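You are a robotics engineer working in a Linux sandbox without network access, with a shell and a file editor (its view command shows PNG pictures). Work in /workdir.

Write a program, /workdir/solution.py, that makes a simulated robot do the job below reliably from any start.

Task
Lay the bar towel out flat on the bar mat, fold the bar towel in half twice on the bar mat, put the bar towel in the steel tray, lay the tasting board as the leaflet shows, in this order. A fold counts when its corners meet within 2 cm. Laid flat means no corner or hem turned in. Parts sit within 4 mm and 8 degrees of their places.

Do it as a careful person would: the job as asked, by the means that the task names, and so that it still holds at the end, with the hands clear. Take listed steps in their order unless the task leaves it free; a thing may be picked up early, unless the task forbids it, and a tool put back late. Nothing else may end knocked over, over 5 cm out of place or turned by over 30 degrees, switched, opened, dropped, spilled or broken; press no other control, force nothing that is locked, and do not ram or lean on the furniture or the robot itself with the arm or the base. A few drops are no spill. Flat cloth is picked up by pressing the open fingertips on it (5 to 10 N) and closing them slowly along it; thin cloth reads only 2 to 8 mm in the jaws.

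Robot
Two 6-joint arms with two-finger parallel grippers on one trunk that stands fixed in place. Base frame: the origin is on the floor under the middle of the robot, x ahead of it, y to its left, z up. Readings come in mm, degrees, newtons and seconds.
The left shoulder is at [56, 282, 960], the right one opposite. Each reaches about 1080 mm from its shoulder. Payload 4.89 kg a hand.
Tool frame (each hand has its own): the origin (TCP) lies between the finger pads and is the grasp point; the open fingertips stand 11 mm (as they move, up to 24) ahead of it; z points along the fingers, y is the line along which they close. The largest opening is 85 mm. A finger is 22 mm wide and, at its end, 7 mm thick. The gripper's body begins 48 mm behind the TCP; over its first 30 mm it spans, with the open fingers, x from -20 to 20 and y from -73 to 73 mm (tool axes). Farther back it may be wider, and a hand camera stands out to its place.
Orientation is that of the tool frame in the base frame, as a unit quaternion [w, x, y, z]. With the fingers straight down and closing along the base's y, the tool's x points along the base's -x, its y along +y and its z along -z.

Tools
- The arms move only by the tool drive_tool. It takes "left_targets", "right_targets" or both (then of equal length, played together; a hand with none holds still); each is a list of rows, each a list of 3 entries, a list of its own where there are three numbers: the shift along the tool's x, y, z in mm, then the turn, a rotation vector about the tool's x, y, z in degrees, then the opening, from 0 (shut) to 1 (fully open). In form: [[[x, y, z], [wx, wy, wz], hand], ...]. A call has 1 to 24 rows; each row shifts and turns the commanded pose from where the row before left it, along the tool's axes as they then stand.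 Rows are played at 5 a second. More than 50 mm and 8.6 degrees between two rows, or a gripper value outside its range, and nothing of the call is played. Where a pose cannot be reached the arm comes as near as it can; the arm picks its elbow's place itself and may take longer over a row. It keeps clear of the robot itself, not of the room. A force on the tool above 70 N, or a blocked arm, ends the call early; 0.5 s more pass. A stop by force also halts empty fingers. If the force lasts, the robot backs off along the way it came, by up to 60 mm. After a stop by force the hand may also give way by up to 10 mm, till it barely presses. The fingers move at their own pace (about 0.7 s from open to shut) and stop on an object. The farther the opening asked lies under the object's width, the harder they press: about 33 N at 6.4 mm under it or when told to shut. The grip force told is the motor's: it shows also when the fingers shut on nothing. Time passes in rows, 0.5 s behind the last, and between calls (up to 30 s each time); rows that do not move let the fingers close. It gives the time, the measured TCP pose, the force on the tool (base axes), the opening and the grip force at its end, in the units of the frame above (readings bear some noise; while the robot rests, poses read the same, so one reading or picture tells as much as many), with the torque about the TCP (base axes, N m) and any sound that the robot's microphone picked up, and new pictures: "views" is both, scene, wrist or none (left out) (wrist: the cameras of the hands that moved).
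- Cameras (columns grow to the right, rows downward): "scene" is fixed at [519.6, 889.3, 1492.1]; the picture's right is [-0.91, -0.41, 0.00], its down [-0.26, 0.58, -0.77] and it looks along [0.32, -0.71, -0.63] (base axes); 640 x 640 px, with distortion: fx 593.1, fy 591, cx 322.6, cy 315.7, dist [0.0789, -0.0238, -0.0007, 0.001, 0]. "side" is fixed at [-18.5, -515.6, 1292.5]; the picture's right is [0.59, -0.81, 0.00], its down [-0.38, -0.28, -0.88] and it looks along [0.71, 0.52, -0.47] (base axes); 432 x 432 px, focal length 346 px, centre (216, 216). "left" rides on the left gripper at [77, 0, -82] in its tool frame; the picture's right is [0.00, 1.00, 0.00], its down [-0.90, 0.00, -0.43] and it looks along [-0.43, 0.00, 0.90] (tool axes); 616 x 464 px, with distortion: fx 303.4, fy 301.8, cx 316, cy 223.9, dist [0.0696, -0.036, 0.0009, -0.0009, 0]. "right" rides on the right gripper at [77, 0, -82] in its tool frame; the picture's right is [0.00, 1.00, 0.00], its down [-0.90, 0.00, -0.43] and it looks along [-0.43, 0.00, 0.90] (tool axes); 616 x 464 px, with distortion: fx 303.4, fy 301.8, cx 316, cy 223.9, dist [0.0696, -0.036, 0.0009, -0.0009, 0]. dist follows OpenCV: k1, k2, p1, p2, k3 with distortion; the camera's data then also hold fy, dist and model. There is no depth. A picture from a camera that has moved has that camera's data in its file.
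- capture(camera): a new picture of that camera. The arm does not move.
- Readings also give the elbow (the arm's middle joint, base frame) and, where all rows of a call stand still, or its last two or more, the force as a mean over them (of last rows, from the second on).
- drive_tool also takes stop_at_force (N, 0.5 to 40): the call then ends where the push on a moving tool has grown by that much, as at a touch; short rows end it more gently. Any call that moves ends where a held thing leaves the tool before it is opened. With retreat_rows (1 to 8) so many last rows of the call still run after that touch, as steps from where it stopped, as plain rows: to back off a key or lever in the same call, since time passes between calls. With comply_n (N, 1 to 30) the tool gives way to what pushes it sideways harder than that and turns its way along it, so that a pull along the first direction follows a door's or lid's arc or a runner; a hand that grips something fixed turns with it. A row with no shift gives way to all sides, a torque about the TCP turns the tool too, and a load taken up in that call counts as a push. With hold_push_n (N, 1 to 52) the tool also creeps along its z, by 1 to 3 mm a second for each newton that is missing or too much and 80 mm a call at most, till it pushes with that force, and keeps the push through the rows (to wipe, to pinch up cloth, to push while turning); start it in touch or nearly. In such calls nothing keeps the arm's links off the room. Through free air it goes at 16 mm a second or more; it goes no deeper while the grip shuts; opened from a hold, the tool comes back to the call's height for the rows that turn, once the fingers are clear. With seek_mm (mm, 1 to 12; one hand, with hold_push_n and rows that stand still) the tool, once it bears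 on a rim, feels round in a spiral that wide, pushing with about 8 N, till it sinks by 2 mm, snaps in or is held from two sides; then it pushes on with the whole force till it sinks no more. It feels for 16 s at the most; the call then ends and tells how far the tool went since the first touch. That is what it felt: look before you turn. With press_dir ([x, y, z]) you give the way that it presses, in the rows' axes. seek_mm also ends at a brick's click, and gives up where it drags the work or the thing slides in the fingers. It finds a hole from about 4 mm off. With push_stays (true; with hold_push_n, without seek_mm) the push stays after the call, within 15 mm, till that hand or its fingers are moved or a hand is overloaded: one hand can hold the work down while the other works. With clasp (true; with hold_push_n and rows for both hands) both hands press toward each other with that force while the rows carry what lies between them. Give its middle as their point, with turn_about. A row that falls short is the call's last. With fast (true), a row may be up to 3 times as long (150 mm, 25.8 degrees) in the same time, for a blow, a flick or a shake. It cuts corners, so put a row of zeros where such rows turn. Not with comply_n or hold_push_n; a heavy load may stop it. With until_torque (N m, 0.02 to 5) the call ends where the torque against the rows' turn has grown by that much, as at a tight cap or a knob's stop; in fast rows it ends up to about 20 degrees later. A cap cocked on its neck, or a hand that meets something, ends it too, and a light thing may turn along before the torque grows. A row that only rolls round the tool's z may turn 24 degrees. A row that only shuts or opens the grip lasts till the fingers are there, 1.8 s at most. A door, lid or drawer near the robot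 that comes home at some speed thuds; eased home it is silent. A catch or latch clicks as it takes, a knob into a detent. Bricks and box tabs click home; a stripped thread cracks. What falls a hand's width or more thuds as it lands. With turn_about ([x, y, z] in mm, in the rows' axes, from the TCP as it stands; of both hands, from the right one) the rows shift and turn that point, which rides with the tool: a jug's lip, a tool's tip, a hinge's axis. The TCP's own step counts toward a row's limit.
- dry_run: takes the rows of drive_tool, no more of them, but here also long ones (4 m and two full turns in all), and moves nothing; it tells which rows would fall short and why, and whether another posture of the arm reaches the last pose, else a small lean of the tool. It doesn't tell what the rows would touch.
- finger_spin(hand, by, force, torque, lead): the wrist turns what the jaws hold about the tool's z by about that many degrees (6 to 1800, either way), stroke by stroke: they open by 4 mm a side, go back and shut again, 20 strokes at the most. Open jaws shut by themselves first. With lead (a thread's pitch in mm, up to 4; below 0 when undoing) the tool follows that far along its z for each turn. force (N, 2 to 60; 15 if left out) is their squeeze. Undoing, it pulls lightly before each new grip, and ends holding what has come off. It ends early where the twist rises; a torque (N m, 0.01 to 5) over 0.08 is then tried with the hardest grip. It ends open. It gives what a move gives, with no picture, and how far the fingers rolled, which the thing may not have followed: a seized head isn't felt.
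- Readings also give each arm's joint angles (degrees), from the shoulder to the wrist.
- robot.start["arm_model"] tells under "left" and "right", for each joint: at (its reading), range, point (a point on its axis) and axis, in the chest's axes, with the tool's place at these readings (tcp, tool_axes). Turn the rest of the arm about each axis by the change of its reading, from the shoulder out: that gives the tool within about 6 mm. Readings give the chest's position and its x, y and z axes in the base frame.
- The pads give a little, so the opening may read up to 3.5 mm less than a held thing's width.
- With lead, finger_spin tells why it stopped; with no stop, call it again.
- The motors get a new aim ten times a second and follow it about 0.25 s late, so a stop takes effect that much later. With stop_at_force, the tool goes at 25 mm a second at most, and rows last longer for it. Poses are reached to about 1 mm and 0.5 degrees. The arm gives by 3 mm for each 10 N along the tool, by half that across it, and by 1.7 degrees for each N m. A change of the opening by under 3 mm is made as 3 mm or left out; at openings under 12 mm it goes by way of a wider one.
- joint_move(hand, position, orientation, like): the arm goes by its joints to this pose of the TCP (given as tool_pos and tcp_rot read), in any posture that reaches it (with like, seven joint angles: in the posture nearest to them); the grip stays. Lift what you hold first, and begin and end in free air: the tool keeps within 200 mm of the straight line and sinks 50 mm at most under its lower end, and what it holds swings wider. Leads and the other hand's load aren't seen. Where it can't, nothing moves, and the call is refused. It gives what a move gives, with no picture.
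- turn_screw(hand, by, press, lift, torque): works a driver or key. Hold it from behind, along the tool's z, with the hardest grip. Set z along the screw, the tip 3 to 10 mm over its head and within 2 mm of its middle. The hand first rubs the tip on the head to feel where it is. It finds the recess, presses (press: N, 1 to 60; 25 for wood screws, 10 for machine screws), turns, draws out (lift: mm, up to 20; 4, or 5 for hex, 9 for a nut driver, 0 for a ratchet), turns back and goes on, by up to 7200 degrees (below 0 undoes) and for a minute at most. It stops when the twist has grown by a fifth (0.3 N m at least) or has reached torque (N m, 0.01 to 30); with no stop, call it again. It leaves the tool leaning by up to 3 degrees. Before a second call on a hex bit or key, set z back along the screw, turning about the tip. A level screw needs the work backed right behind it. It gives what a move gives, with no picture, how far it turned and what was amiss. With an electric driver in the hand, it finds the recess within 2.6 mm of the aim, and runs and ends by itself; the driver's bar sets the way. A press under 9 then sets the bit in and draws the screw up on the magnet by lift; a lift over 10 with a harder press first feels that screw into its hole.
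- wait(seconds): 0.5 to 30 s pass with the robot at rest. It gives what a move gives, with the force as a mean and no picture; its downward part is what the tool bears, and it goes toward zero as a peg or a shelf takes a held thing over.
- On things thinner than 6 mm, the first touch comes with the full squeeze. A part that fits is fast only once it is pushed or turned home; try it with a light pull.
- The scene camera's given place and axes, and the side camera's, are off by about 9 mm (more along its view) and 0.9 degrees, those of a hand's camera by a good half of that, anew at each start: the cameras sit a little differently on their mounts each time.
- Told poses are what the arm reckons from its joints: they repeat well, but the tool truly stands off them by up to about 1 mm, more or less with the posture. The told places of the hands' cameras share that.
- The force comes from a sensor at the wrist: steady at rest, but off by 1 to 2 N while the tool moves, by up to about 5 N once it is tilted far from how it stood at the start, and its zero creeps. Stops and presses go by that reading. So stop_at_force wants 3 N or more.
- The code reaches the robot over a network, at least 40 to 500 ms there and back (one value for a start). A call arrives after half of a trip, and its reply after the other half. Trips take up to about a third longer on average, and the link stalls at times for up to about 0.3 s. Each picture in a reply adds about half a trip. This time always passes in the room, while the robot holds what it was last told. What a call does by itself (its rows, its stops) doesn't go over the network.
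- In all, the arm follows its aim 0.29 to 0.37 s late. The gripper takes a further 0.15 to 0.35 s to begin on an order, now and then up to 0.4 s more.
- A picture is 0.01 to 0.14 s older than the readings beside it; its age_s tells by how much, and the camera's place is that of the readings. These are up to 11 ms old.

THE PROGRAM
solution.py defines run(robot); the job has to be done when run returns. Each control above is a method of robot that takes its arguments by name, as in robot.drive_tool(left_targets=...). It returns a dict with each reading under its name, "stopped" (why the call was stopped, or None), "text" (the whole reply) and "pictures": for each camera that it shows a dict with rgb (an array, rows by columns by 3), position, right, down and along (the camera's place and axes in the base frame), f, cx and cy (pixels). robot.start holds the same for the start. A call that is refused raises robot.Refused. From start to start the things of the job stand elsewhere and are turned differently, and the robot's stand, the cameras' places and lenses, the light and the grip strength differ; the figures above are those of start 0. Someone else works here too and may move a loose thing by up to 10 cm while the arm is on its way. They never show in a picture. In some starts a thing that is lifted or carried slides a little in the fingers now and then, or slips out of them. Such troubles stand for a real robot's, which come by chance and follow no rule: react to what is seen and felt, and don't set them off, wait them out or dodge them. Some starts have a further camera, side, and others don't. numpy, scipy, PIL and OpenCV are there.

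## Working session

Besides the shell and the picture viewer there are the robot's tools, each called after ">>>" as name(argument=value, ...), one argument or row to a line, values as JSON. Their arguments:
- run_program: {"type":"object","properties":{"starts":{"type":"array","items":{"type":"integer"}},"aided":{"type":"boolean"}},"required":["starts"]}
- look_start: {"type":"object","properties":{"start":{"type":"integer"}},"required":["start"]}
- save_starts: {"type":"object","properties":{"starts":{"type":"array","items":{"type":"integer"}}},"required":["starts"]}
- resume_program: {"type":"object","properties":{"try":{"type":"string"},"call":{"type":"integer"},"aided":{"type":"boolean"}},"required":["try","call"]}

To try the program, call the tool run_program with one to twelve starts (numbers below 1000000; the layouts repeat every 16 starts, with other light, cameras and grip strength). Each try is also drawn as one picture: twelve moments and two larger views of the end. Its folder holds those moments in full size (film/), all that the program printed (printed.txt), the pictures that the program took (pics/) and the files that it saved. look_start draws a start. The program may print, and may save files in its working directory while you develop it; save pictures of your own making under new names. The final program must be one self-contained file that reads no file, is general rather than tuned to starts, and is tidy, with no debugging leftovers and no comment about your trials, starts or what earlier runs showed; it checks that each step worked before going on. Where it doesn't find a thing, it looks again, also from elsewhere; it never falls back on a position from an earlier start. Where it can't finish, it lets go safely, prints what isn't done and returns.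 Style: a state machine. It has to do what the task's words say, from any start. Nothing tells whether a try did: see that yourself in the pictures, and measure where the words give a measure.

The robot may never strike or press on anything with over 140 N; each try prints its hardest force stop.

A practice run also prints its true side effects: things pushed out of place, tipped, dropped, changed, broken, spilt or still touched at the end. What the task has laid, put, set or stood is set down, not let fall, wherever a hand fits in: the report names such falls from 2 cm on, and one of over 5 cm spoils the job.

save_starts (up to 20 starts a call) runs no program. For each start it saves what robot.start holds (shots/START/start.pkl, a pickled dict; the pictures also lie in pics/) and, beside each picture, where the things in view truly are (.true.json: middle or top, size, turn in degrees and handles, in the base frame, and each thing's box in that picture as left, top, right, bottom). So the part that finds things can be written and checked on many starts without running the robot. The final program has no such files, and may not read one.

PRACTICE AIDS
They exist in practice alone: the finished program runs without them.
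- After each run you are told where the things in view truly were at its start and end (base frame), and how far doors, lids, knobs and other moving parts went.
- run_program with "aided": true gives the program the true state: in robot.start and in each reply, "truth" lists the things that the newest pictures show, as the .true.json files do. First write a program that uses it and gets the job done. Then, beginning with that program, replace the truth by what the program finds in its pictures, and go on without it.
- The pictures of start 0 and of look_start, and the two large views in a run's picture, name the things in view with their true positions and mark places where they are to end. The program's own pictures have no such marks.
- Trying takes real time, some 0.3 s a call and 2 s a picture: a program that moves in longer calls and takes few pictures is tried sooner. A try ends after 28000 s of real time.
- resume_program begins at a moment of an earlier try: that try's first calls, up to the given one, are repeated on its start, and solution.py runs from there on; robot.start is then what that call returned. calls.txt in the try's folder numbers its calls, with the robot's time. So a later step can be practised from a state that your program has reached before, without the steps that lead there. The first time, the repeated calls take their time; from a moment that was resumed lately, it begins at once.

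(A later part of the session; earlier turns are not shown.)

```bash
cd /workdir && cat src/j_board.py
```

```text
# ---------------------------------------------------------------- laying the tasting board

CLEAR = 95.0                # carried this high, a part passes over all glasses


@dataclass(frozen=True, eq=False)
class Kind:
    name: str
    edges: np.ndarray   # of what has its colour
    pale: np.ndarray    # and of what is paler
    size: np.ndarray
    round: bool
    grip: float         # the fingertips' height over its foot
    row: float          # its seats: how far ahead of the board's middle they are,
    floor: float        # how high their floors lie over the table,
    depth: float        # how deep they are
    yaw: float          # and how the hand is turned there


GLASSES = Kind("taster glass", GLASS, GLASS_BODY, GLASS_SIZE, round=True, grip=36, row=WELL_ROW,
               floor=BOARD_HEIGHT - WELL_DEPTH, depth=WELL_DEPTH, yaw=70)
BLOCKS = Kind("name block", BLOCK, LABELS, BLOCK_SIZE, round=False, grip=15, row=SLOT_ROW - 0.5,
              floor=BOARD_HEIGHT, depth=SLOT_RIM, yaw=0)
UPRIGHT, LEANING, LYING, INVERTED = 0, 55, 90, 180


@dataclass(eq=False)
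class Part:
    kind: Kind
    colour: str
    place: np.ndarray       # the spot under its middle, and its heading
    tilt: int = UPRIGHT     # how far it is tipped toward its heading
    score: float = 0.0
    known: bool = False     # whether the hand itself has just set it there

    @property
    def size(self):
        return np.abs(turn((0, 1, 0), self.tilt)) @ self.kind.size

    @property
    def fallen(self):
        return self.tilt in (LEANING, LYING)

    @property
    def round(self):
        return self.kind.round and not self.fallen

    @property
    def edges(self):
        return self.tipped(self.kind.edges)

    def tipped(self, edges):
        axes = turn((0, 1, 0), self.tilt)
        edges = edges @ axes.T
        edges[:, 0] += ((0, 0, self.size[2]) - self.kind.size[2] * axes[:, 2]) / 2
        return edges

    def distance(self, points):
        """How far the points are from it."""
        local = Box(self.place[:2], self.place[3], self.size[:2]).local(points)
        if self.round:
            aside = np.linalg.norm(local, axis=1) - self.size[0] / 2
        else:
            aside = np.linalg.norm(np.maximum(np.abs(local) - self.size[:2] / 2, 0), axis=1)
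        return np.hypot(np.maximum(aside, 0), np.maximum(points[:, 2] - self.place[2] - self.size[2], 0))

    def fit(self, view):
        """Set its place and score by a close view. If it lies, its heading becomes that of its top."""
        coloured, bright = Matcher([view], self.colour), Matcher([view], "bright")
        fits = [coloured.refine(self.edges, self.place + (0, 0, 0, flip), (8, 8, 0, 0 if self.round else 10))
                for flip in ((0, 90, 180, 270) if self.tilt == LYING else (0,))]
        pale = self.tipped(self.kind.pale)
        self.place, self.score = max(fits, key=lambda fit: fit[1] + bright.scores(pale, *placed(fit[0][None]), 2.0)[0])


@dataclass
class Grip:
    """A held part's origin and axes, from the fingertips along the tool's axes."""
    origin: np.ndarray
    axes: np.ndarray

    def at(self, place, **pace):
        """The waypoint that puts the part at (x, y, z, heading)."""
        axes = turn((0, 0, 1), place[3]) @ self.axes.T
        return To(place[:3] - axes @ self.origin, axes, **pace)

    def tipping(self, part, tipped):
        """The same grip, for setting the part down with another tilt."""
        axes = self.axes @ turn((0, 1, 0), part.tilt - tipped.tilt)
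        return Grip(self.origin + (part.size[2] * self.axes[:, 2] - tipped.size[2] * axes[:, 2]) / 2, axes)


def raised(place, by):
    return place + (0, 0, by, 0)


def hand_balls(gap):
    """Balls that cover the fingers and the camera, from the fingertips along the tool's axes, and their radii."""
    balls = [(x, side * (gap / 2 + out), -back, radius) for x in (-6, 6) for side in (1, -1)
             for out, back, radius in ((3.5, 6, 5), (6, 20, 8), (11, 36, 11), (19, 54, 13), (27, 76, 14))]
    return np.array(balls + [(85, y, -112, 22) for y in (-8, 8)], float)


class Laying:
    """The left hand at work on the tasting board."""

    def __init__(self, arms, mat):
        self.arms, self.mat = arms, mat
        self.table = mat.z - MAT_THICKNESS
        self.board, self.order = None, None
        self.seated = set()
        self.set_aside = {}     # by colour, the parts that the hand has set down on the way
        self.vain = []          # parts that were not there when seen from close by
        self.asides = []        # how far aside the camera showed the parts that the fingers had centred

    def move(self, *waypoints, **options):
        return self.arms.move({"left": list(waypoints)}, **options)

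    def look(self, point, up, lean, yaw=0.0):
        """A view with the open hand that high over a point of the table."""
        tip = vec(point, self.table + up)
        axes = self.arms.leaning("left", tip, yaw, lean)
        return self.arms.look({"left": (tip, hand_axes(yaw, lean) if axes is None else axes)})[0]

    def parts_seated(self):
        return [Part(kind, colour, self.seat(kind, colour)) for kind, colour in self.seated]

    def fit_board(self, view, guess=None):
        """Set the board's place by the edges that a view shows near a guess or its last place. True if it does."""
        start = vec(self.board.middle, self.table, self.board.angle) if guess is None else guess
        points = start[:3] + SEATS[:, 0] @ turn((0, 0, 1), start[3]).T
        pixels = view.project(points)
        shown = view.sees(pixels) & (pixels[:, 1] < (FINGER_ROW - 0.035) * len(view.rgb))
        for part, share in itertools.product(self.parts_seated(), np.linspace(0, 0.4, 9)):
            shown &= part.distance(points + share * (view.position - points)) > 2
        if shown.sum() < 20:
            return False
        place, score = Matcher([view], "bright").refine(SEATS[shown], start, (5, 5, 0, 2.5))
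        note('board', place.round(1).tolist(), round(score * 100))
        if score < (FAINT if length(place - start) < 3 else LIKELY):
            return False
        self.board = Box(place[:2], place[3], BOARD_SIZE, self.table)
        return True

    def find_board(self):
        """Find the board, first where it was last seen, then beside the mat; and fit its seats from close by."""
        if self.board and self.fit_board(self.look(self.board.middle + (10, 0), 150, 0)):
            return
        area = Box(self.mat.world((-40, self.mat.size[1] / 2 + 190)), self.mat.angle, vec(320, 380), self.table)
        for ahead, aside in ((-120, -30), (-40, 110), (-160, 110), (-40, -140)):
            view = self.look(area.world((ahead, aside)), 290, 12)
            place, score = Matcher([view], "bright").search(BOARD, area, 8, np.arange(-60, 61, 6))
            note('search board', place, round(score * 100))
            if score > LIKELY and self.fit_board(self.look(place[:2] + (10, 0), 150, 0), place):
                return
        raise Trouble("the tasting board was not found")

    def read_leaflet(self):
        """Read the colours in the board's columns, until two views agree on them."""
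        read = []
        for ahead, aside, up in ((140, -60, 210), (140, -150, 210), (140, 40, 210), (140, -240, 230), (70, -100, 260),
                                 (140, 130, 230), (70, -200, 260), (70, 0, 260)):
            self.order = order_on_leaflet(self.look(self.board.world((ahead, aside)), up, 25))
            if self.order and self.order in read:
                return
            read.append(self.order)
        raise Trouble("the leaflet could not be read")

    def seat(self, kind, colour):
        column = COLUMNS[self.order.index(colour)]
        return vec(self.board.world((kind.row, column)), self.table + kind.floor, self.board.angle)

    def check_seats(self, kind):
        """Look which parts of a kind sit down in their seats. True if all do.

        Glare can hide a part that was felt to go in. That one counts unless it shows on the rim or somewhere else.
        """
        views = [self.look(self.board.world(spot), 190, 4) for spot in ((-45, 65), (-10, -65))]
        self.fit_board(views[1])
        shown = kind.edges[kind.edges[:, 0, 2] > kind.depth]
        hidden = set()
        for colour in self.order:
            seat, matcher = self.seat(kind, colour), Matcher(views, colour)
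            _, down = matcher.refine(shown, seat, (2, 2, 0, 0))
            _, perched = matcher.refine(shown, raised(seat, kind.depth), (4, 4, 0, 0))
            note('check', kind.name, colour, round(down * 100), round(perched * 100))
            if down <= max(LIKELY, perched):
                self.seated.remove((kind, colour))
                if perched < LIKELY:
                    hidden.add((kind, colour))
        if hidden:
            strays = {(kind, part.colour) for part in self.find_parts(kind, thorough=True)
                      if part.score > SURE and length((part.place - self.seat(kind, part.colour))[:2]) > 4}
            self.seated |= hidden - strays
        return not self.missing(kind)

    def missing(self, kind):
        return [colour for colour in self.order if (kind, colour) not in self.seated]

    def find_part(self, views, kind, colour, tilts):
        """The likeliest way in which the views show a part, with one of these tilts, on the table or the board."""
        table = Box(self.board.world((110, -30)), self.board.angle, vec(440, 680), self.table)
        board = replace(self.board, z=self.table + BOARD_HEIGHT)
        taken = self.parts_seated() + [part for part in self.vain if (part.kind, part.colour) == (kind, colour)]
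        matcher, best = Matcher(views, colour), Part(kind, colour, None)
        for tilt, area in itertools.product(tilts, (table, board)):
            part = Part(kind, colour, None, tilt)
            angles = [0] if part.round else np.arange(-90, 270 if tilt == LEANING else 90, 15)
            part.place, part.score = matcher.search(part.edges, area, 4, angles, 8 * (area is board or tilt == LEANING))
            note('found', kind.name, colour, tilt, part.place, round(part.score * 100))
            part.score -= 0.06 * (tilt in (LEANING, INVERTED))
            if self.mat.outside(part.place) < 0:
                part.place[2] = self.mat.z
            free = all(other.distance(part.place[None]) > 15 for other in taken)
            if part.score > (best.score if free else SURE):
                best = part
            if best.score > SURE:
                break
        return best

    def find_parts(self, kind, thorough):
        """The parts of a kind that are not yet seated: one at least, or if `thorough` as many as can be seen."""
        parts = [self.set_aside.get(colour, Part(kind, colour, None)) for colour in self.missing(kind)]
        tilts = (UPRIGHT, LYING, LEANING, INVERTED)[:3 + kind.round if thorough else 2]
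        for spots in (((50, -70), (50, 100)), ((130, -190), (130, 0)), ((130, 200), (-40, 200)),
                      ((-60, -100), (-60, 60)), ((-20, -340), (20, -200))):
            views = [self.look(self.board.world(spot), 215, 18) for spot in spots]
            parts = [part if part.score > SURE else
                     max(part, self.find_part(views, kind, part.colour, tilts), key=lambda part: part.score)
                     for part in parts]
            if (all if thorough else any)(part.score > SURE for part in parts):
                break
        return [part for part in parts if part.score > LIKELY]

    def grasp(self, part, others):
        """The fingertips' place and the hand's axes that take a part with the most room, and that room."""
        width = part.size[1]
        height = {LYING: max(part.size[2] / 2 - 10, 2), LEANING: part.size[2] / 2 - 4}.get(part.tilt, part.kind.grip)
        tip = part.place[:3] + (0, 0, height - tip_retreat(width))
        balls = hand_balls(width + 16)
        best = (-math.inf, None, -math.inf)
        for yaw in range(-90, 91, 15) if part.round else [wrap(part.place[3], 180)]:
            axes = self.arms.leaning("left", tip + (0, 0, CLEAR + 10), yaw)
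            if axes is not None:
                lifted = tip + (0, 0, max(FINGER_WIDTH / 2 * length(axes[:2, 2]) - height + 1, 0))
                points = lifted + balls[:, :3] @ axes.T
                room = min([(other.distance(points) - balls[:, 3]).min() for other in others] + [10])
                merit = room - abs(yaw) / 30 - 10 * length(axes[:2, 2])
                best = (merit, To(lifted, axes), room) if merit > best[0] else best
        return best[1:]

    def sight(self, part, others):
        """Look at a part from close by and set its place right. False if it is not there.

        One that the hand has just set down may show faintly, as the black block does on the mat.
        """
        self.set_aside.pop(part.colour, None)
        for _ in range(3):
            grasp, _ = self.grasp(part, others)
            if grasp is None:
                return False
            before, back = replace(part), unit(grasp.axes[:, 0] * (1, 1, 0))
            part.fit(self.arms.look({"left": (vec(grasp.tip[:2], part.place[2] + CLEAR) + 25 * back, grasp.axes)})[0])
            note('close', part.colour, part.place, round(part.score * 100))
            if part.score < LIKELY:
                self.vain.append(before)
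                part.place = before.place
                return part.known and part.score > FAINT / 2
            if length((part.place - before.place)[:2]) < 6:
                return True
        return False

    def take(self, part, grasp):
        """Pick a part up at this waypoint. Gives the grip, or None."""
        arms, width = self.arms, part.size[1]
        above = vec(grasp.tip[:2], part.place[2] + CLEAR)
        self.move(To(above, grasp.axes, width + 16), To(rows=2))
        reached = self.move(To(grasp.tip, step=10), To(), stop_at_force=8)
        if reached:
            self.move(To(gap=width - 12, rows=4), To(rows=3))
        note('gripped', reached)
        if not reached or abs(arms.opening("left") - width + 1) > 5:
            self.move(To(gap=width + 16), To(rows=3), To(above, step=20))
            return None
        axes = arms.axes("left")
        backward = part.fallen and abs(wrap(part.place[3] - self.yaw())) > 90
        return Grip(axes.T @ (part.place[:3] - arms.tip("left")) * (1, 0, 1),
                    axes.T @ turn((0, 0, 1), self.yaw() + 180 * backward))

    def yaw(self):
        return wrap(heading(self.arms.axes("left")[:, 1]) - 90)

    def carry(self, grip, place, **options):
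        """Take the held part over the others to a place in the air. False, with the hand open, if it got lost."""
        clear = vec(place[:2], self.table + CLEAR, place[3])
        carried = self.move(To(by=(0, 0, CLEAR - 5), step=20), grip.at(clear, step=30), grip.at(place, step=20),
                            To(rows=2), **options)
        if carried and self.arms.holds("left"):
            return True
        note('SLIP')
        if self.arms.holds("left"):
            self.move(To(by=(0, 0, -2 * CLEAR), step=10), stop_at_force=4)
        self.release(WIDEST - 20)
        return False

    def release(self, width):
        self.move(To(gap=width + 7, rows=2), To(rows=3), To(by=(0, 0, 25), step=10), To(by=(0, 0, 60)))

    def set_down(self, part, grip, place):
        """Set the held part down on a level spot. True if it got there."""
        if not self.carry(grip, raised(place, 20)):
            return False
        self.set_aside[part.colour] = replace(part, place=place, score=1.0, known=True)
        self.move(grip.at(raised(place, -20), step=3), stop_at_force=3)
        self.move(To(rows=4), hold_push_n=3, press_dir=self.downward())
        self.release(part.size[1])
        return True

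    def downward(self):
        return (-self.arms.axes("left")[2]).tolist()

    def height_over(self, grip, place):
        return (self.arms.tip("left") + self.arms.axes("left") @ grip.origin)[2] - place[2]

    def shift_in_hand(self, view, part, grip):
        """How far the view shows the held part off its place in the grip, and the score of that."""
        tip, axes = self.arms.tip("left"), self.arms.axes("left")

        def poses_of(shifts):
            return tip + (shifts + grip.origin) @ axes.T, np.tile(axes @ grip.axes, (len(shifts), 1, 1))

        matcher = Matcher([view], part.colour)
        fits = [matcher.refine(part.edges, (0, 0, slide), (4, 3, 0), poses_of) for slide in (0, 8, 16, 24)]
        shift, score = max(fits, key=lambda fit: fit[1] + 0.1 * (fit[0][2] == 0))
        note('in hand', shift.round(1).tolist(), round(score * 100))
        self.asides.append(shift[1])
        return vec(shift[0], np.median(self.asides), shift[2]), score

    def insert(self, kind, grip, seat):
        """Lower the held part into its seat; if it bears on the rim, feel for the hole. True if it is down."""
        self.move(grip.at(raised(seat, kind.depth + 5), step=10), To(rows=2))
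        self.move(grip.at(raised(seat, -12), step=2.5), stop_at_force=4)
        self.move(To(rows=6), hold_push_n=4, press_dir=self.downward())
        first = high = self.height_over(grip, seat)
        note('down', high, self.arms.force("left"))
        if high > 2.5:
            seek = {"seek_mm": 4} if high > kind.depth - 4 else {}
            self.move(To(rows=10), hold_push_n=8, press_dir=self.downward(), **seek)
            high = self.height_over(grip, seat)
            note('sought', high, self.arms.force("left"))
        return -6 < high < max(3.0, first - 0.7 * kind.depth)

    def put(self, part, grip, wary):
        """Set the held part in its seat. True if it went in; if not, it is put back where it stood.

        When `wary`, it is also put back if it has slid in the fingers.
        """
        kind, turned = part.kind, vec(0, 0, 0, part.kind.yaw)
        home = vec(part.place[:3], self.yaw())
        for aim in (0, -1.2, 1.2):
            if not self.carry(grip, raised(self.seat(kind, part.colour) + turned, 42 if kind.round else 48), look=True):
                return False
            snapshot('hover')
            view = self.arms.view("left")
            shift, score = self.shift_in_hand(view, part, grip)
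            grip = replace(grip, origin=grip.origin + (0, 0, shift[2]))
            if not self.fit_board(view) or (wary and (score < FAINT or length(shift[::2]) > 3.5)):
                break
            seen = replace(grip, origin=grip.origin + (shift[0] + aim, shift[1], 0))
            if self.insert(kind, seen, self.seat(kind, part.colour) + turned):
                self.release(part.size[1])
                snapshot('put')
                return True
        note('PUT BACK')
        self.set_down(part, grip, home if self.board.outside(home) > 0 else self.spare_spot(home[3]))
        return False

    def spare_spot(self, angle):
        return vec(self.mat.world((-75, 40)), self.mat.z, angle)

    def set_right(self, part, grip):
        """Lay the held, upset part on the mat, take it again aslant and tip it a quarter turn toward upright."""
        own_heading = heading(self.arms.axes("left") @ grip.axes[:, 0])
        spot = self.spare_spot(math.copysign(90, self.yaw()) + own_heading - self.yaw())
        laid = replace(part, place=spot, tilt=max(part.tilt, LYING), known=True)
        if not (self.set_down(laid, grip.tipping(part, laid), spot) and self.sight(laid, [])):
            return
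        snapshot('lying')
        tip = laid.place[:3] + (0, 0, max(laid.size[2] / 2 - 5, 10))
        grip = self.take(laid, To(tip, hand_axes(laid.place[3], -50)))
        if grip:
            tipped = replace(laid, tilt=laid.tilt - 90)
            self.set_down(tipped, grip.tipping(laid, tipped), laid.place)
            snapshot('stood')

    def lay(self, kind):
        """Seat all parts of a kind that are not yet seated."""
        failures = Counter()
        while self.missing(kind):
            parts = self.find_parts(kind, thorough=bool(failures))
            if not parts:
                raise Trouble(f"the {self.missing(kind)[0]} {kind.name} was not found")
            others = {part: [other for other in parts if other is not part] + self.parts_seated() for part in parts}
            part = max(parts, key=lambda part: min(self.grasp(part, others[part])[1], 3) - 10 * failures[part.colour])
            if failures[part.colour] > 6:
                raise Trouble(f"the {part.colour} {kind.name} could not be seated")
            note('TAKE', part.colour, kind.name)
            grip = self.sight(part, others[part]) and self.take(part, self.grasp(part, others[part])[0])
            if grip and part.tilt == UPRIGHT and self.put(part, grip, wary=failures[part.colour] < 2):
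                self.seated.add((kind, part.colour))
                continue
            failures[part.colour] += 1
            if grip and part.tilt != UPRIGHT:
                self.set_right(part, grip)
            self.find_board()
```

```bash
cd /workdir && cat src/d_towel_sight.py src/e_survey.py src/f_towel_work.py
```

```text
# ---------------------------------------------------------------- seeing the towel

TOWEL_SIZE = vec(337, 256)


@dataclass
class Corner:
    """A point of the towel's outline at which it turns outward."""
    point: np.ndarray       # where the two sides meet
    tip: np.ndarray         # the nearest point of the cloth
    sides: tuple            # the directions of the two sides, away from it
    index: int              # its place on the outline
    clean: float            # from 0 to 1: how much it looks like a bare, square corner of one layer


class Towel:
    """The towel seen from above: the green that all views agree on."""

    def __init__(self, views, middle, reach, z):
        plans = [Plan(view, middle, reach, z) for view in views]
        self.plan = plans[0]
        greens = [plan.rgb[..., 1] - (plan.rgb[..., 0] + plan.rgb[..., 2]) / 2 for plan in plans]
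        agreed, seen = np.ones(self.plan.seen.shape, bool), np.zeros(self.plan.seen.shape, bool)
        for plan, green in zip(plans, greens):
            surely = opened(greenness(blur(plan.rgb, 1.5)) > 0.55, 4)
            level = blur(green * surely, 5) / np.maximum(blur(surely, 5), 1e-3)
            near = cv2.dilate(surely.astype(np.uint8), disc(8)) > 0
            fringe = near & (blur(green, 0.7) > 0.45 * level) & (greenness(blur(plan.rgb, 0.7)) > 0.1)
            agreed &= surely | fringe | ~plan.seen
            seen |= plan.seen
        outline = self.plan.outline(opened(agreed & seen, 1))
        self.found = outline is not None and cv2.contourArea(outline.astype(np.float32)) > 3000
        if not self.found:
            return
        self.mask = cv2.fillPoly(np.zeros(seen.shape, np.uint8), [(outline - self.plan.origin).round().astype(int)], 1)
        self.area = float(self.mask.sum())
        self.middle = self.plan.points[self.mask > 0].mean(0)
        self.whole = not (cv2.dilate(np.pad(self.mask, 1), disc(2)) > 0)[~np.pad(seen, 1)].any()
        self.depth = cv2.distanceTransform(self.mask, cv2.DIST_L2, 5)
        slopes = [np.hypot(*np.gradient(blur(np.log(plan.rgb[..., 1] + 8), 2))) * plan.seen for plan in plans]
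        self.creases = np.max(slopes, 0) * (self.depth > 6)
        self.outline = self.resampled(outline)
        self.corners = self.find_corners()

    @staticmethod
    def resampled(outline):
        """The outline, smoothed, with a point every millimetre."""
        ring = gaussian_filter1d(outline, 1.2, axis=0, mode="wrap")
        ring = np.vstack([ring, ring[:1]])
        run = vec(0, np.cumsum(np.linalg.norm(np.diff(ring, axis=0), axis=1)))
        return np.column_stack([np.interp(np.arange(run[-1]), run, ring[:, axis]) for axis in (0, 1)])

    def find_corners(self):
        ring = self.outline
        before, after = ring - np.roll(ring, 24, 0), np.roll(ring, -24, 0) - ring
        bend = wrap(np.degrees(np.arctan2(after[:, 1], after[:, 0]) - np.arctan2(before[:, 1], before[:, 0])))
        bend = gaussian_filter1d(bend, 2, mode="wrap")
        peaks = (bend > 38) & (bend >= np.max([np.roll(bend, k) for k in range(-22, 23)], 0))
        return [self.corner_at(i) for i in np.flatnonzero(peaks)]

    def corner_at(self, index):
        lines, crooked = [], 0.0
        for way in (1, -1):
            side = self.outline.take(index + way * np.arange(16, 60), 0, mode="wrap")
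            direction = np.linalg.svd(side - side.mean(0))[2][0]
            direction *= np.sign(direction @ (side[-1] - side[0]))
            lines.append((side.mean(0), direction))
            crooked = max(crooked, float(np.std((side - side.mean(0)) @ left_of(direction))))
        (a, u), (b, v) = lines
        angle = (heading(v) - heading(u)) % 360
        tip = point = self.outline[index]
        if 45 < angle < 135:
            meeting = a + u * np.linalg.solve(np.column_stack([u, -v]), b - a)[0]
            if length(meeting - tip) < 25:
                point = meeting
                tip = self.outline[np.linalg.norm(self.outline - point, axis=1).argmin()]
        near = (np.linalg.norm(self.plan.points - tip, axis=2) < 55) & (self.depth > 6)
        creased = np.percentile(self.creases[near], 95) if near.any() else 1.0
        flaws = vec((angle - 90) / 18, crooked / 1.5, length(point - tip) / 9, creased / 0.022)
        return Corner(point, tip, (u, v), index, float(np.exp(-flaws @ flaws / 2)))

    def edge_end(self, corner, way):
        """Where the straight edge ends that leaves a corner counter-clockwise (way 1) or clockwise (-1)."""
        run = self.outline.take(corner.index + way * np.arange(10, TOWEL_SIZE[0] + 30, dtype=int), 0, mode="wrap")
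        run = run - corner.point
        count = 30
        while count < len(run) and np.abs(run[10:count] @ left_of(unit(run[count]))).max() < 4 + count / 40:
            count += 1
        end = corner.point + run[count - 1]
        other = min(self.corners, key=lambda other: length(other.tip - end))
        if other is not corner and length(other.tip - end) < 30:
            return other.point, other.clean
        return corner.point + run[max(count - 30, 0)], 0.0

    def inside(self, points):
        """How far within the outline the points lie."""
        return self.plan.at(self.depth, points)


# ---------------------------------------------------------------- the survey

def over_mat(mat, ahead, left, up):
    return vec(mat.world((ahead, left)), mat.z + up)


def survey(arms):
    """Find the mat, feel its height and set both hand cameras right by its edges."""
    height = arms.shoulder["left"][2]
    mat = None
    for ahead, aside, lean in ((700, 140, 0), (620, 140, 15), (650, 330, 5)):
        views = arms.look({hand: (vec(ahead, SIDE[hand] * aside, height + 140), hand_axes(0, lean)) for hand in HANDS})
        mat = mat_from_pair(views)
        if mat:
            break
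    else:
        raise Trouble("the bar mat was not found")

    pictures = [(hand, view.picture) for hand, view in zip(HANDS, views)]
    for ahead, aside, up, yaw, lean in ((-110, 150, 230, 0, 20), (-20, 150, 240, 70, 0), (-20, 150, 220, -70, 0)):
        views = arms.look({hand: (over_mat(mat, ahead, SIDE[hand] * aside, up), hand_axes(mat.angle + yaw, lean))
                           for hand in HANDS})
        pictures += [(hand, view.picture) for hand, view in zip(HANDS, views)]
    arms.mounts, mat, misfit = calibrate(pictures, mat, touched=False)
    if misfit > 1.0:
        raise Trouble("the pictures of the bar mat do not agree")
    arms.balance = {hand: colour_balance(View(picture, arms.mounts[hand]), mat) for hand, picture in pictures[:2]}

    spots = {hand: over_mat(mat, -90, SIDE[hand] * 110, 0) for hand in HANDS}
    arms.move({hand: [To(spots[hand] + (0, 0, 110), hand_axes(mat.angle), 0), To(spots[hand] + (0, 0, 14))]
               for hand in HANDS})
    for _ in range(4):
        arms.move({hand: To(rows=8) for hand in HANDS}, hold_push_n=5)
        if all(arms.force(hand)[2] > 3.5 for hand in HANDS):
            mat.z = min(arms.tip(hand)[2] for hand in HANDS)
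            arms.mounts, mat, _ = calibrate(pictures, mat, touched=True)
            break
    arms.move({hand: To(by=(0, 0, 120)) for hand in HANDS})
    return mat


def mat_from_pair(views):
    """The mat, with its height from the shift between two views; or None."""
    z = views[0].position[2] - 450
    mats = [find_mat(view, z) for view in views]
    if not all(mats):
        return None
    base = (views[0].position - views[1].position)[:2]
    scale = 1 / (1 - (mats[0].middle - mats[1].middle) @ base / (base @ base))
    middle = np.mean([view.position[:2] + (mat.middle - view.position[:2]) * scale
                      for view, mat in zip(views, mats)], 0)
    if np.abs(mats[0].size / mats[1].size - 1).max() > 0.12 or not 0.6 < scale < 1.5:
        return None
    return Box(middle, (mats[0].angle + mats[1].angle) / 2, (mats[0].size + mats[1].size) / 2 * scale,
               views[0].position[2] - 450 * scale)


# ---------------------------------------------------------------- cloth in two hands

ROOM = 12.0             # the least room between the two arms


@dataclass
class Stance:
    """Both hands side by side, closing along the heading `angle`.

    `up` is the fingertips' height over the mat. The hands lean apart by `splay` and point ahead by `tilt`.
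    Their cameras are on the outer sides, unless they are turned inward by a `flip` of 180.
    """
    middle: np.ndarray
    angle: float
    span: float
    up: float = 0.0
    splay: tuple = (4.0, 4.0)
    tilt: float = 0.0
    flip: tuple = (0, 0)

    def but(self, ahead=0.0, **changes):
        changed = replace(self, **changes)
        return replace(changed, middle=changed.middle + ahead * toward(changed.angle))

    def blend(self, other, share):
        return Stance(*(np.add(np.multiply(a, 1 - share), np.multiply(b, share))
                        for a, b in zip(vars(self).values(), vars(other).values())))


class Hands:
    """Both hands at work on cloth."""

    def __init__(self, arms, mat):
        self.arms, self.mat = arms, mat
        self.flip = (0, 0)

    def poses(self, stance):
        line = toward(stance.angle + 90)
        return {hand: (vec(stance.middle + SIDE[hand] * line * stance.span / 2, self.mat.z + stance.up),
                       turn(vec(-line, 0), stance.tilt)
                       @ hand_axes(stance.angle + SIDE[hand] * (flip - 90), lean, stance.angle - SIDE[hand] * 90))
                for hand, lean, flip in zip(HANDS, stance.splay, stance.flip)}

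    def fits(self, stance):
        poses = self.poses(stance)
        yaws = (stance.angle + SIDE[hand] * (flip - 90) for hand, flip in zip(HANDS, stance.flip))
        rolls = (yaw + wrap(self.arms.roll(hand, *poses[hand]) - yaw) for hand, yaw in zip(HANDS, yaws))
        return max(map(abs, rolls)) < 170 and self.arms.clearance(poses) > ROOM

    def eased(self, stance, rise=0):
        """The stance with the least further lean at which it fits, or None.

        With a `rise` it keeps its tilt and also fits that much higher.
        """
        changes = itertools.product((0, 6, 12, 18, 24, -10, -16, -22, -30), repeat=2)
        changes = itertools.product(changes, (0,) if rise else (0, 10, 20, 30, 40, 50, -10, -20))
        for splay, tilt in sorted(changes, key=lambda change: length(vec(change[0], 0.8 * change[1]))):
            tried = stance.but(splay=tuple(np.add(stance.splay, splay)), tilt=stance.tilt + tilt)
            if self.fits(tried) and (not rise or self.fits(tried.but(up=tried.up + rise))):
                return tried
        return None

    def at(self, stance, **pace):
        return {hand: To(tip, axes, **pace) for hand, (tip, axes) in self.poses(stance).items()}

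    def near(self, stance, **pace):
        return self.at(self.eased(stance) or stance, **pace)

    def both(self, *stations, hands=HANDS, **options):
        """Move both hands through stations, each one waypoint for both or one for each."""
        return self.arms.move({hand: [station if isinstance(station, To) else station[hand] for station in stations]
                               for hand in hands}, **options)

    def one(self, hand, *stations, **options):
        return self.both(*stations, hands=[hand], **options)

    def carry(self, *stations):
        """True if the hands arrive and both still hold cloth."""
        return self.both(*stations) and all(self.arms.holds(hand) for hand in HANDS)

    def rise(self, hands=HANDS):
        for _ in range(2):
            if self.arms.move({hand: [To(by=(0, 0, 20), rows=2), To(by=(0, 0, 80))] for hand in hands}):
                return

    def clamp(self, hands=HANDS, lift=2):
        """Ease off the mat and shut the grips by stages, to follow the cloth as it gives. True if all hold."""
        arms = self.arms
        arms.move({hand: [To(by=(0, 0, lift)), To(gap=7), To(gap=3.5), To(gap=0), To(rows=2)] for hand in hands})
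        for _ in range(3):
            weak = [hand for hand in hands if arms.reply[hand + "_grip_force"] < 18 or arms.opening(hand) > 7]
            note('grip', *[arms.reply[hand + "_grip_force"] for hand in hands])
            if not weak:
                break
            arms.move({hand: [To(by=(0, 0, lift), gap=3.5), To(rows=2), To(gap=0), To(rows=2)] for hand in weak})
        return all(arms.holds(hand) for hand in hands)

    def come_over(self, stance, gap):
        """Bring the hands over their places. If the arms will not go there, they go back; then False."""
        self.flip = stance.flip
        if self.both(self.at(stance.but(up=80), gap=gap), To()):
            return True
        self.arms.move({hand: To(*self.lookout(hand)) for hand in HANDS})
        return False

    def pinch(self, stance):
        """Press the open fingertips on the cloth and pinch up a pleat in each hand. True if both have one."""
        self.both(self.at(stance.but(up=6), step=25))
        self.both(To(rows=3), To(gap=14, rows=5), hold_push_n=6)
        return self.clamp()

    def let_go(self, hands=HANDS):
        arms = self.arms
        arms.move({hand: [To(gap=22, by=(0, 0, 2), rows=2), To(rows=3), To(by=-35 * arms.axes(hand)[:, 2], rows=4),
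                          To(by=(0, 0, 70))] for hand in hands})

    def put_down(self):
        """After a slip: lower whatever the hands still hold to the mat, and let go."""
        arms, mat = self.arms, self.mat
        holding = [hand for hand in HANDS if arms.holds(hand)]
        if len(holding) == 2:
            span = min(length(arms.tip("left") - arms.tip("right")), 300)
            self.both(self.near(Stance(mat.world((-50, 0)), mat.angle, span, 10, flip=self.flip), step=30))
        elif holding:
            hand, other = holding[0], OTHER[holding[0]]
            arms.move({other: To(by=(0, 0, 60))})
            self.park(other)
            up = max(arms.tip(hand)[2] - mat.z, 120)
            arms.move({hand: [To(over_mat(mat, -30, -SIDE[hand] * 40, up), hand_axes(mat.angle)),
                              To(over_mat(mat, -30, SIDE[hand] * 130, 10), step=30)]})
        self.let_go(holding or HANDS)

    def park(self, hand):
        self.arms.move({hand: To(over_mat(self.mat, -200, SIDE[hand] * 330, 330), hand_axes(self.mat.angle))})

    def lookout(self, hand):
        return over_mat(self.mat, -80, SIDE[hand] * 140, 370), hand_axes(self.mat.angle)

    def see(self, up=1):
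        """The towel on and around the mat, from both hands held high."""
        views = self.arms.look({hand: self.lookout(hand) for hand in HANDS})
        return Towel(views, self.mat.middle, (300, 520), self.mat.z + up)

    def views_of(self, hand, middle):
        """Views of a place from two sides with one hand, the other one out of the way."""
        arms, mat, views = self.arms, self.mat, []
        self.park(OTHER[hand])
        for aside in (60, -60):
            tip = vec(middle + (-130, aside), mat.z + 230)
            views += arms.look({hand: (tip, arms.leaning(hand, tip, least=12))})
        return views

    def see_closely(self, hand, middle, up=0):
        return Towel(self.views_of(hand, middle), middle, 260, self.mat.z + up)
```

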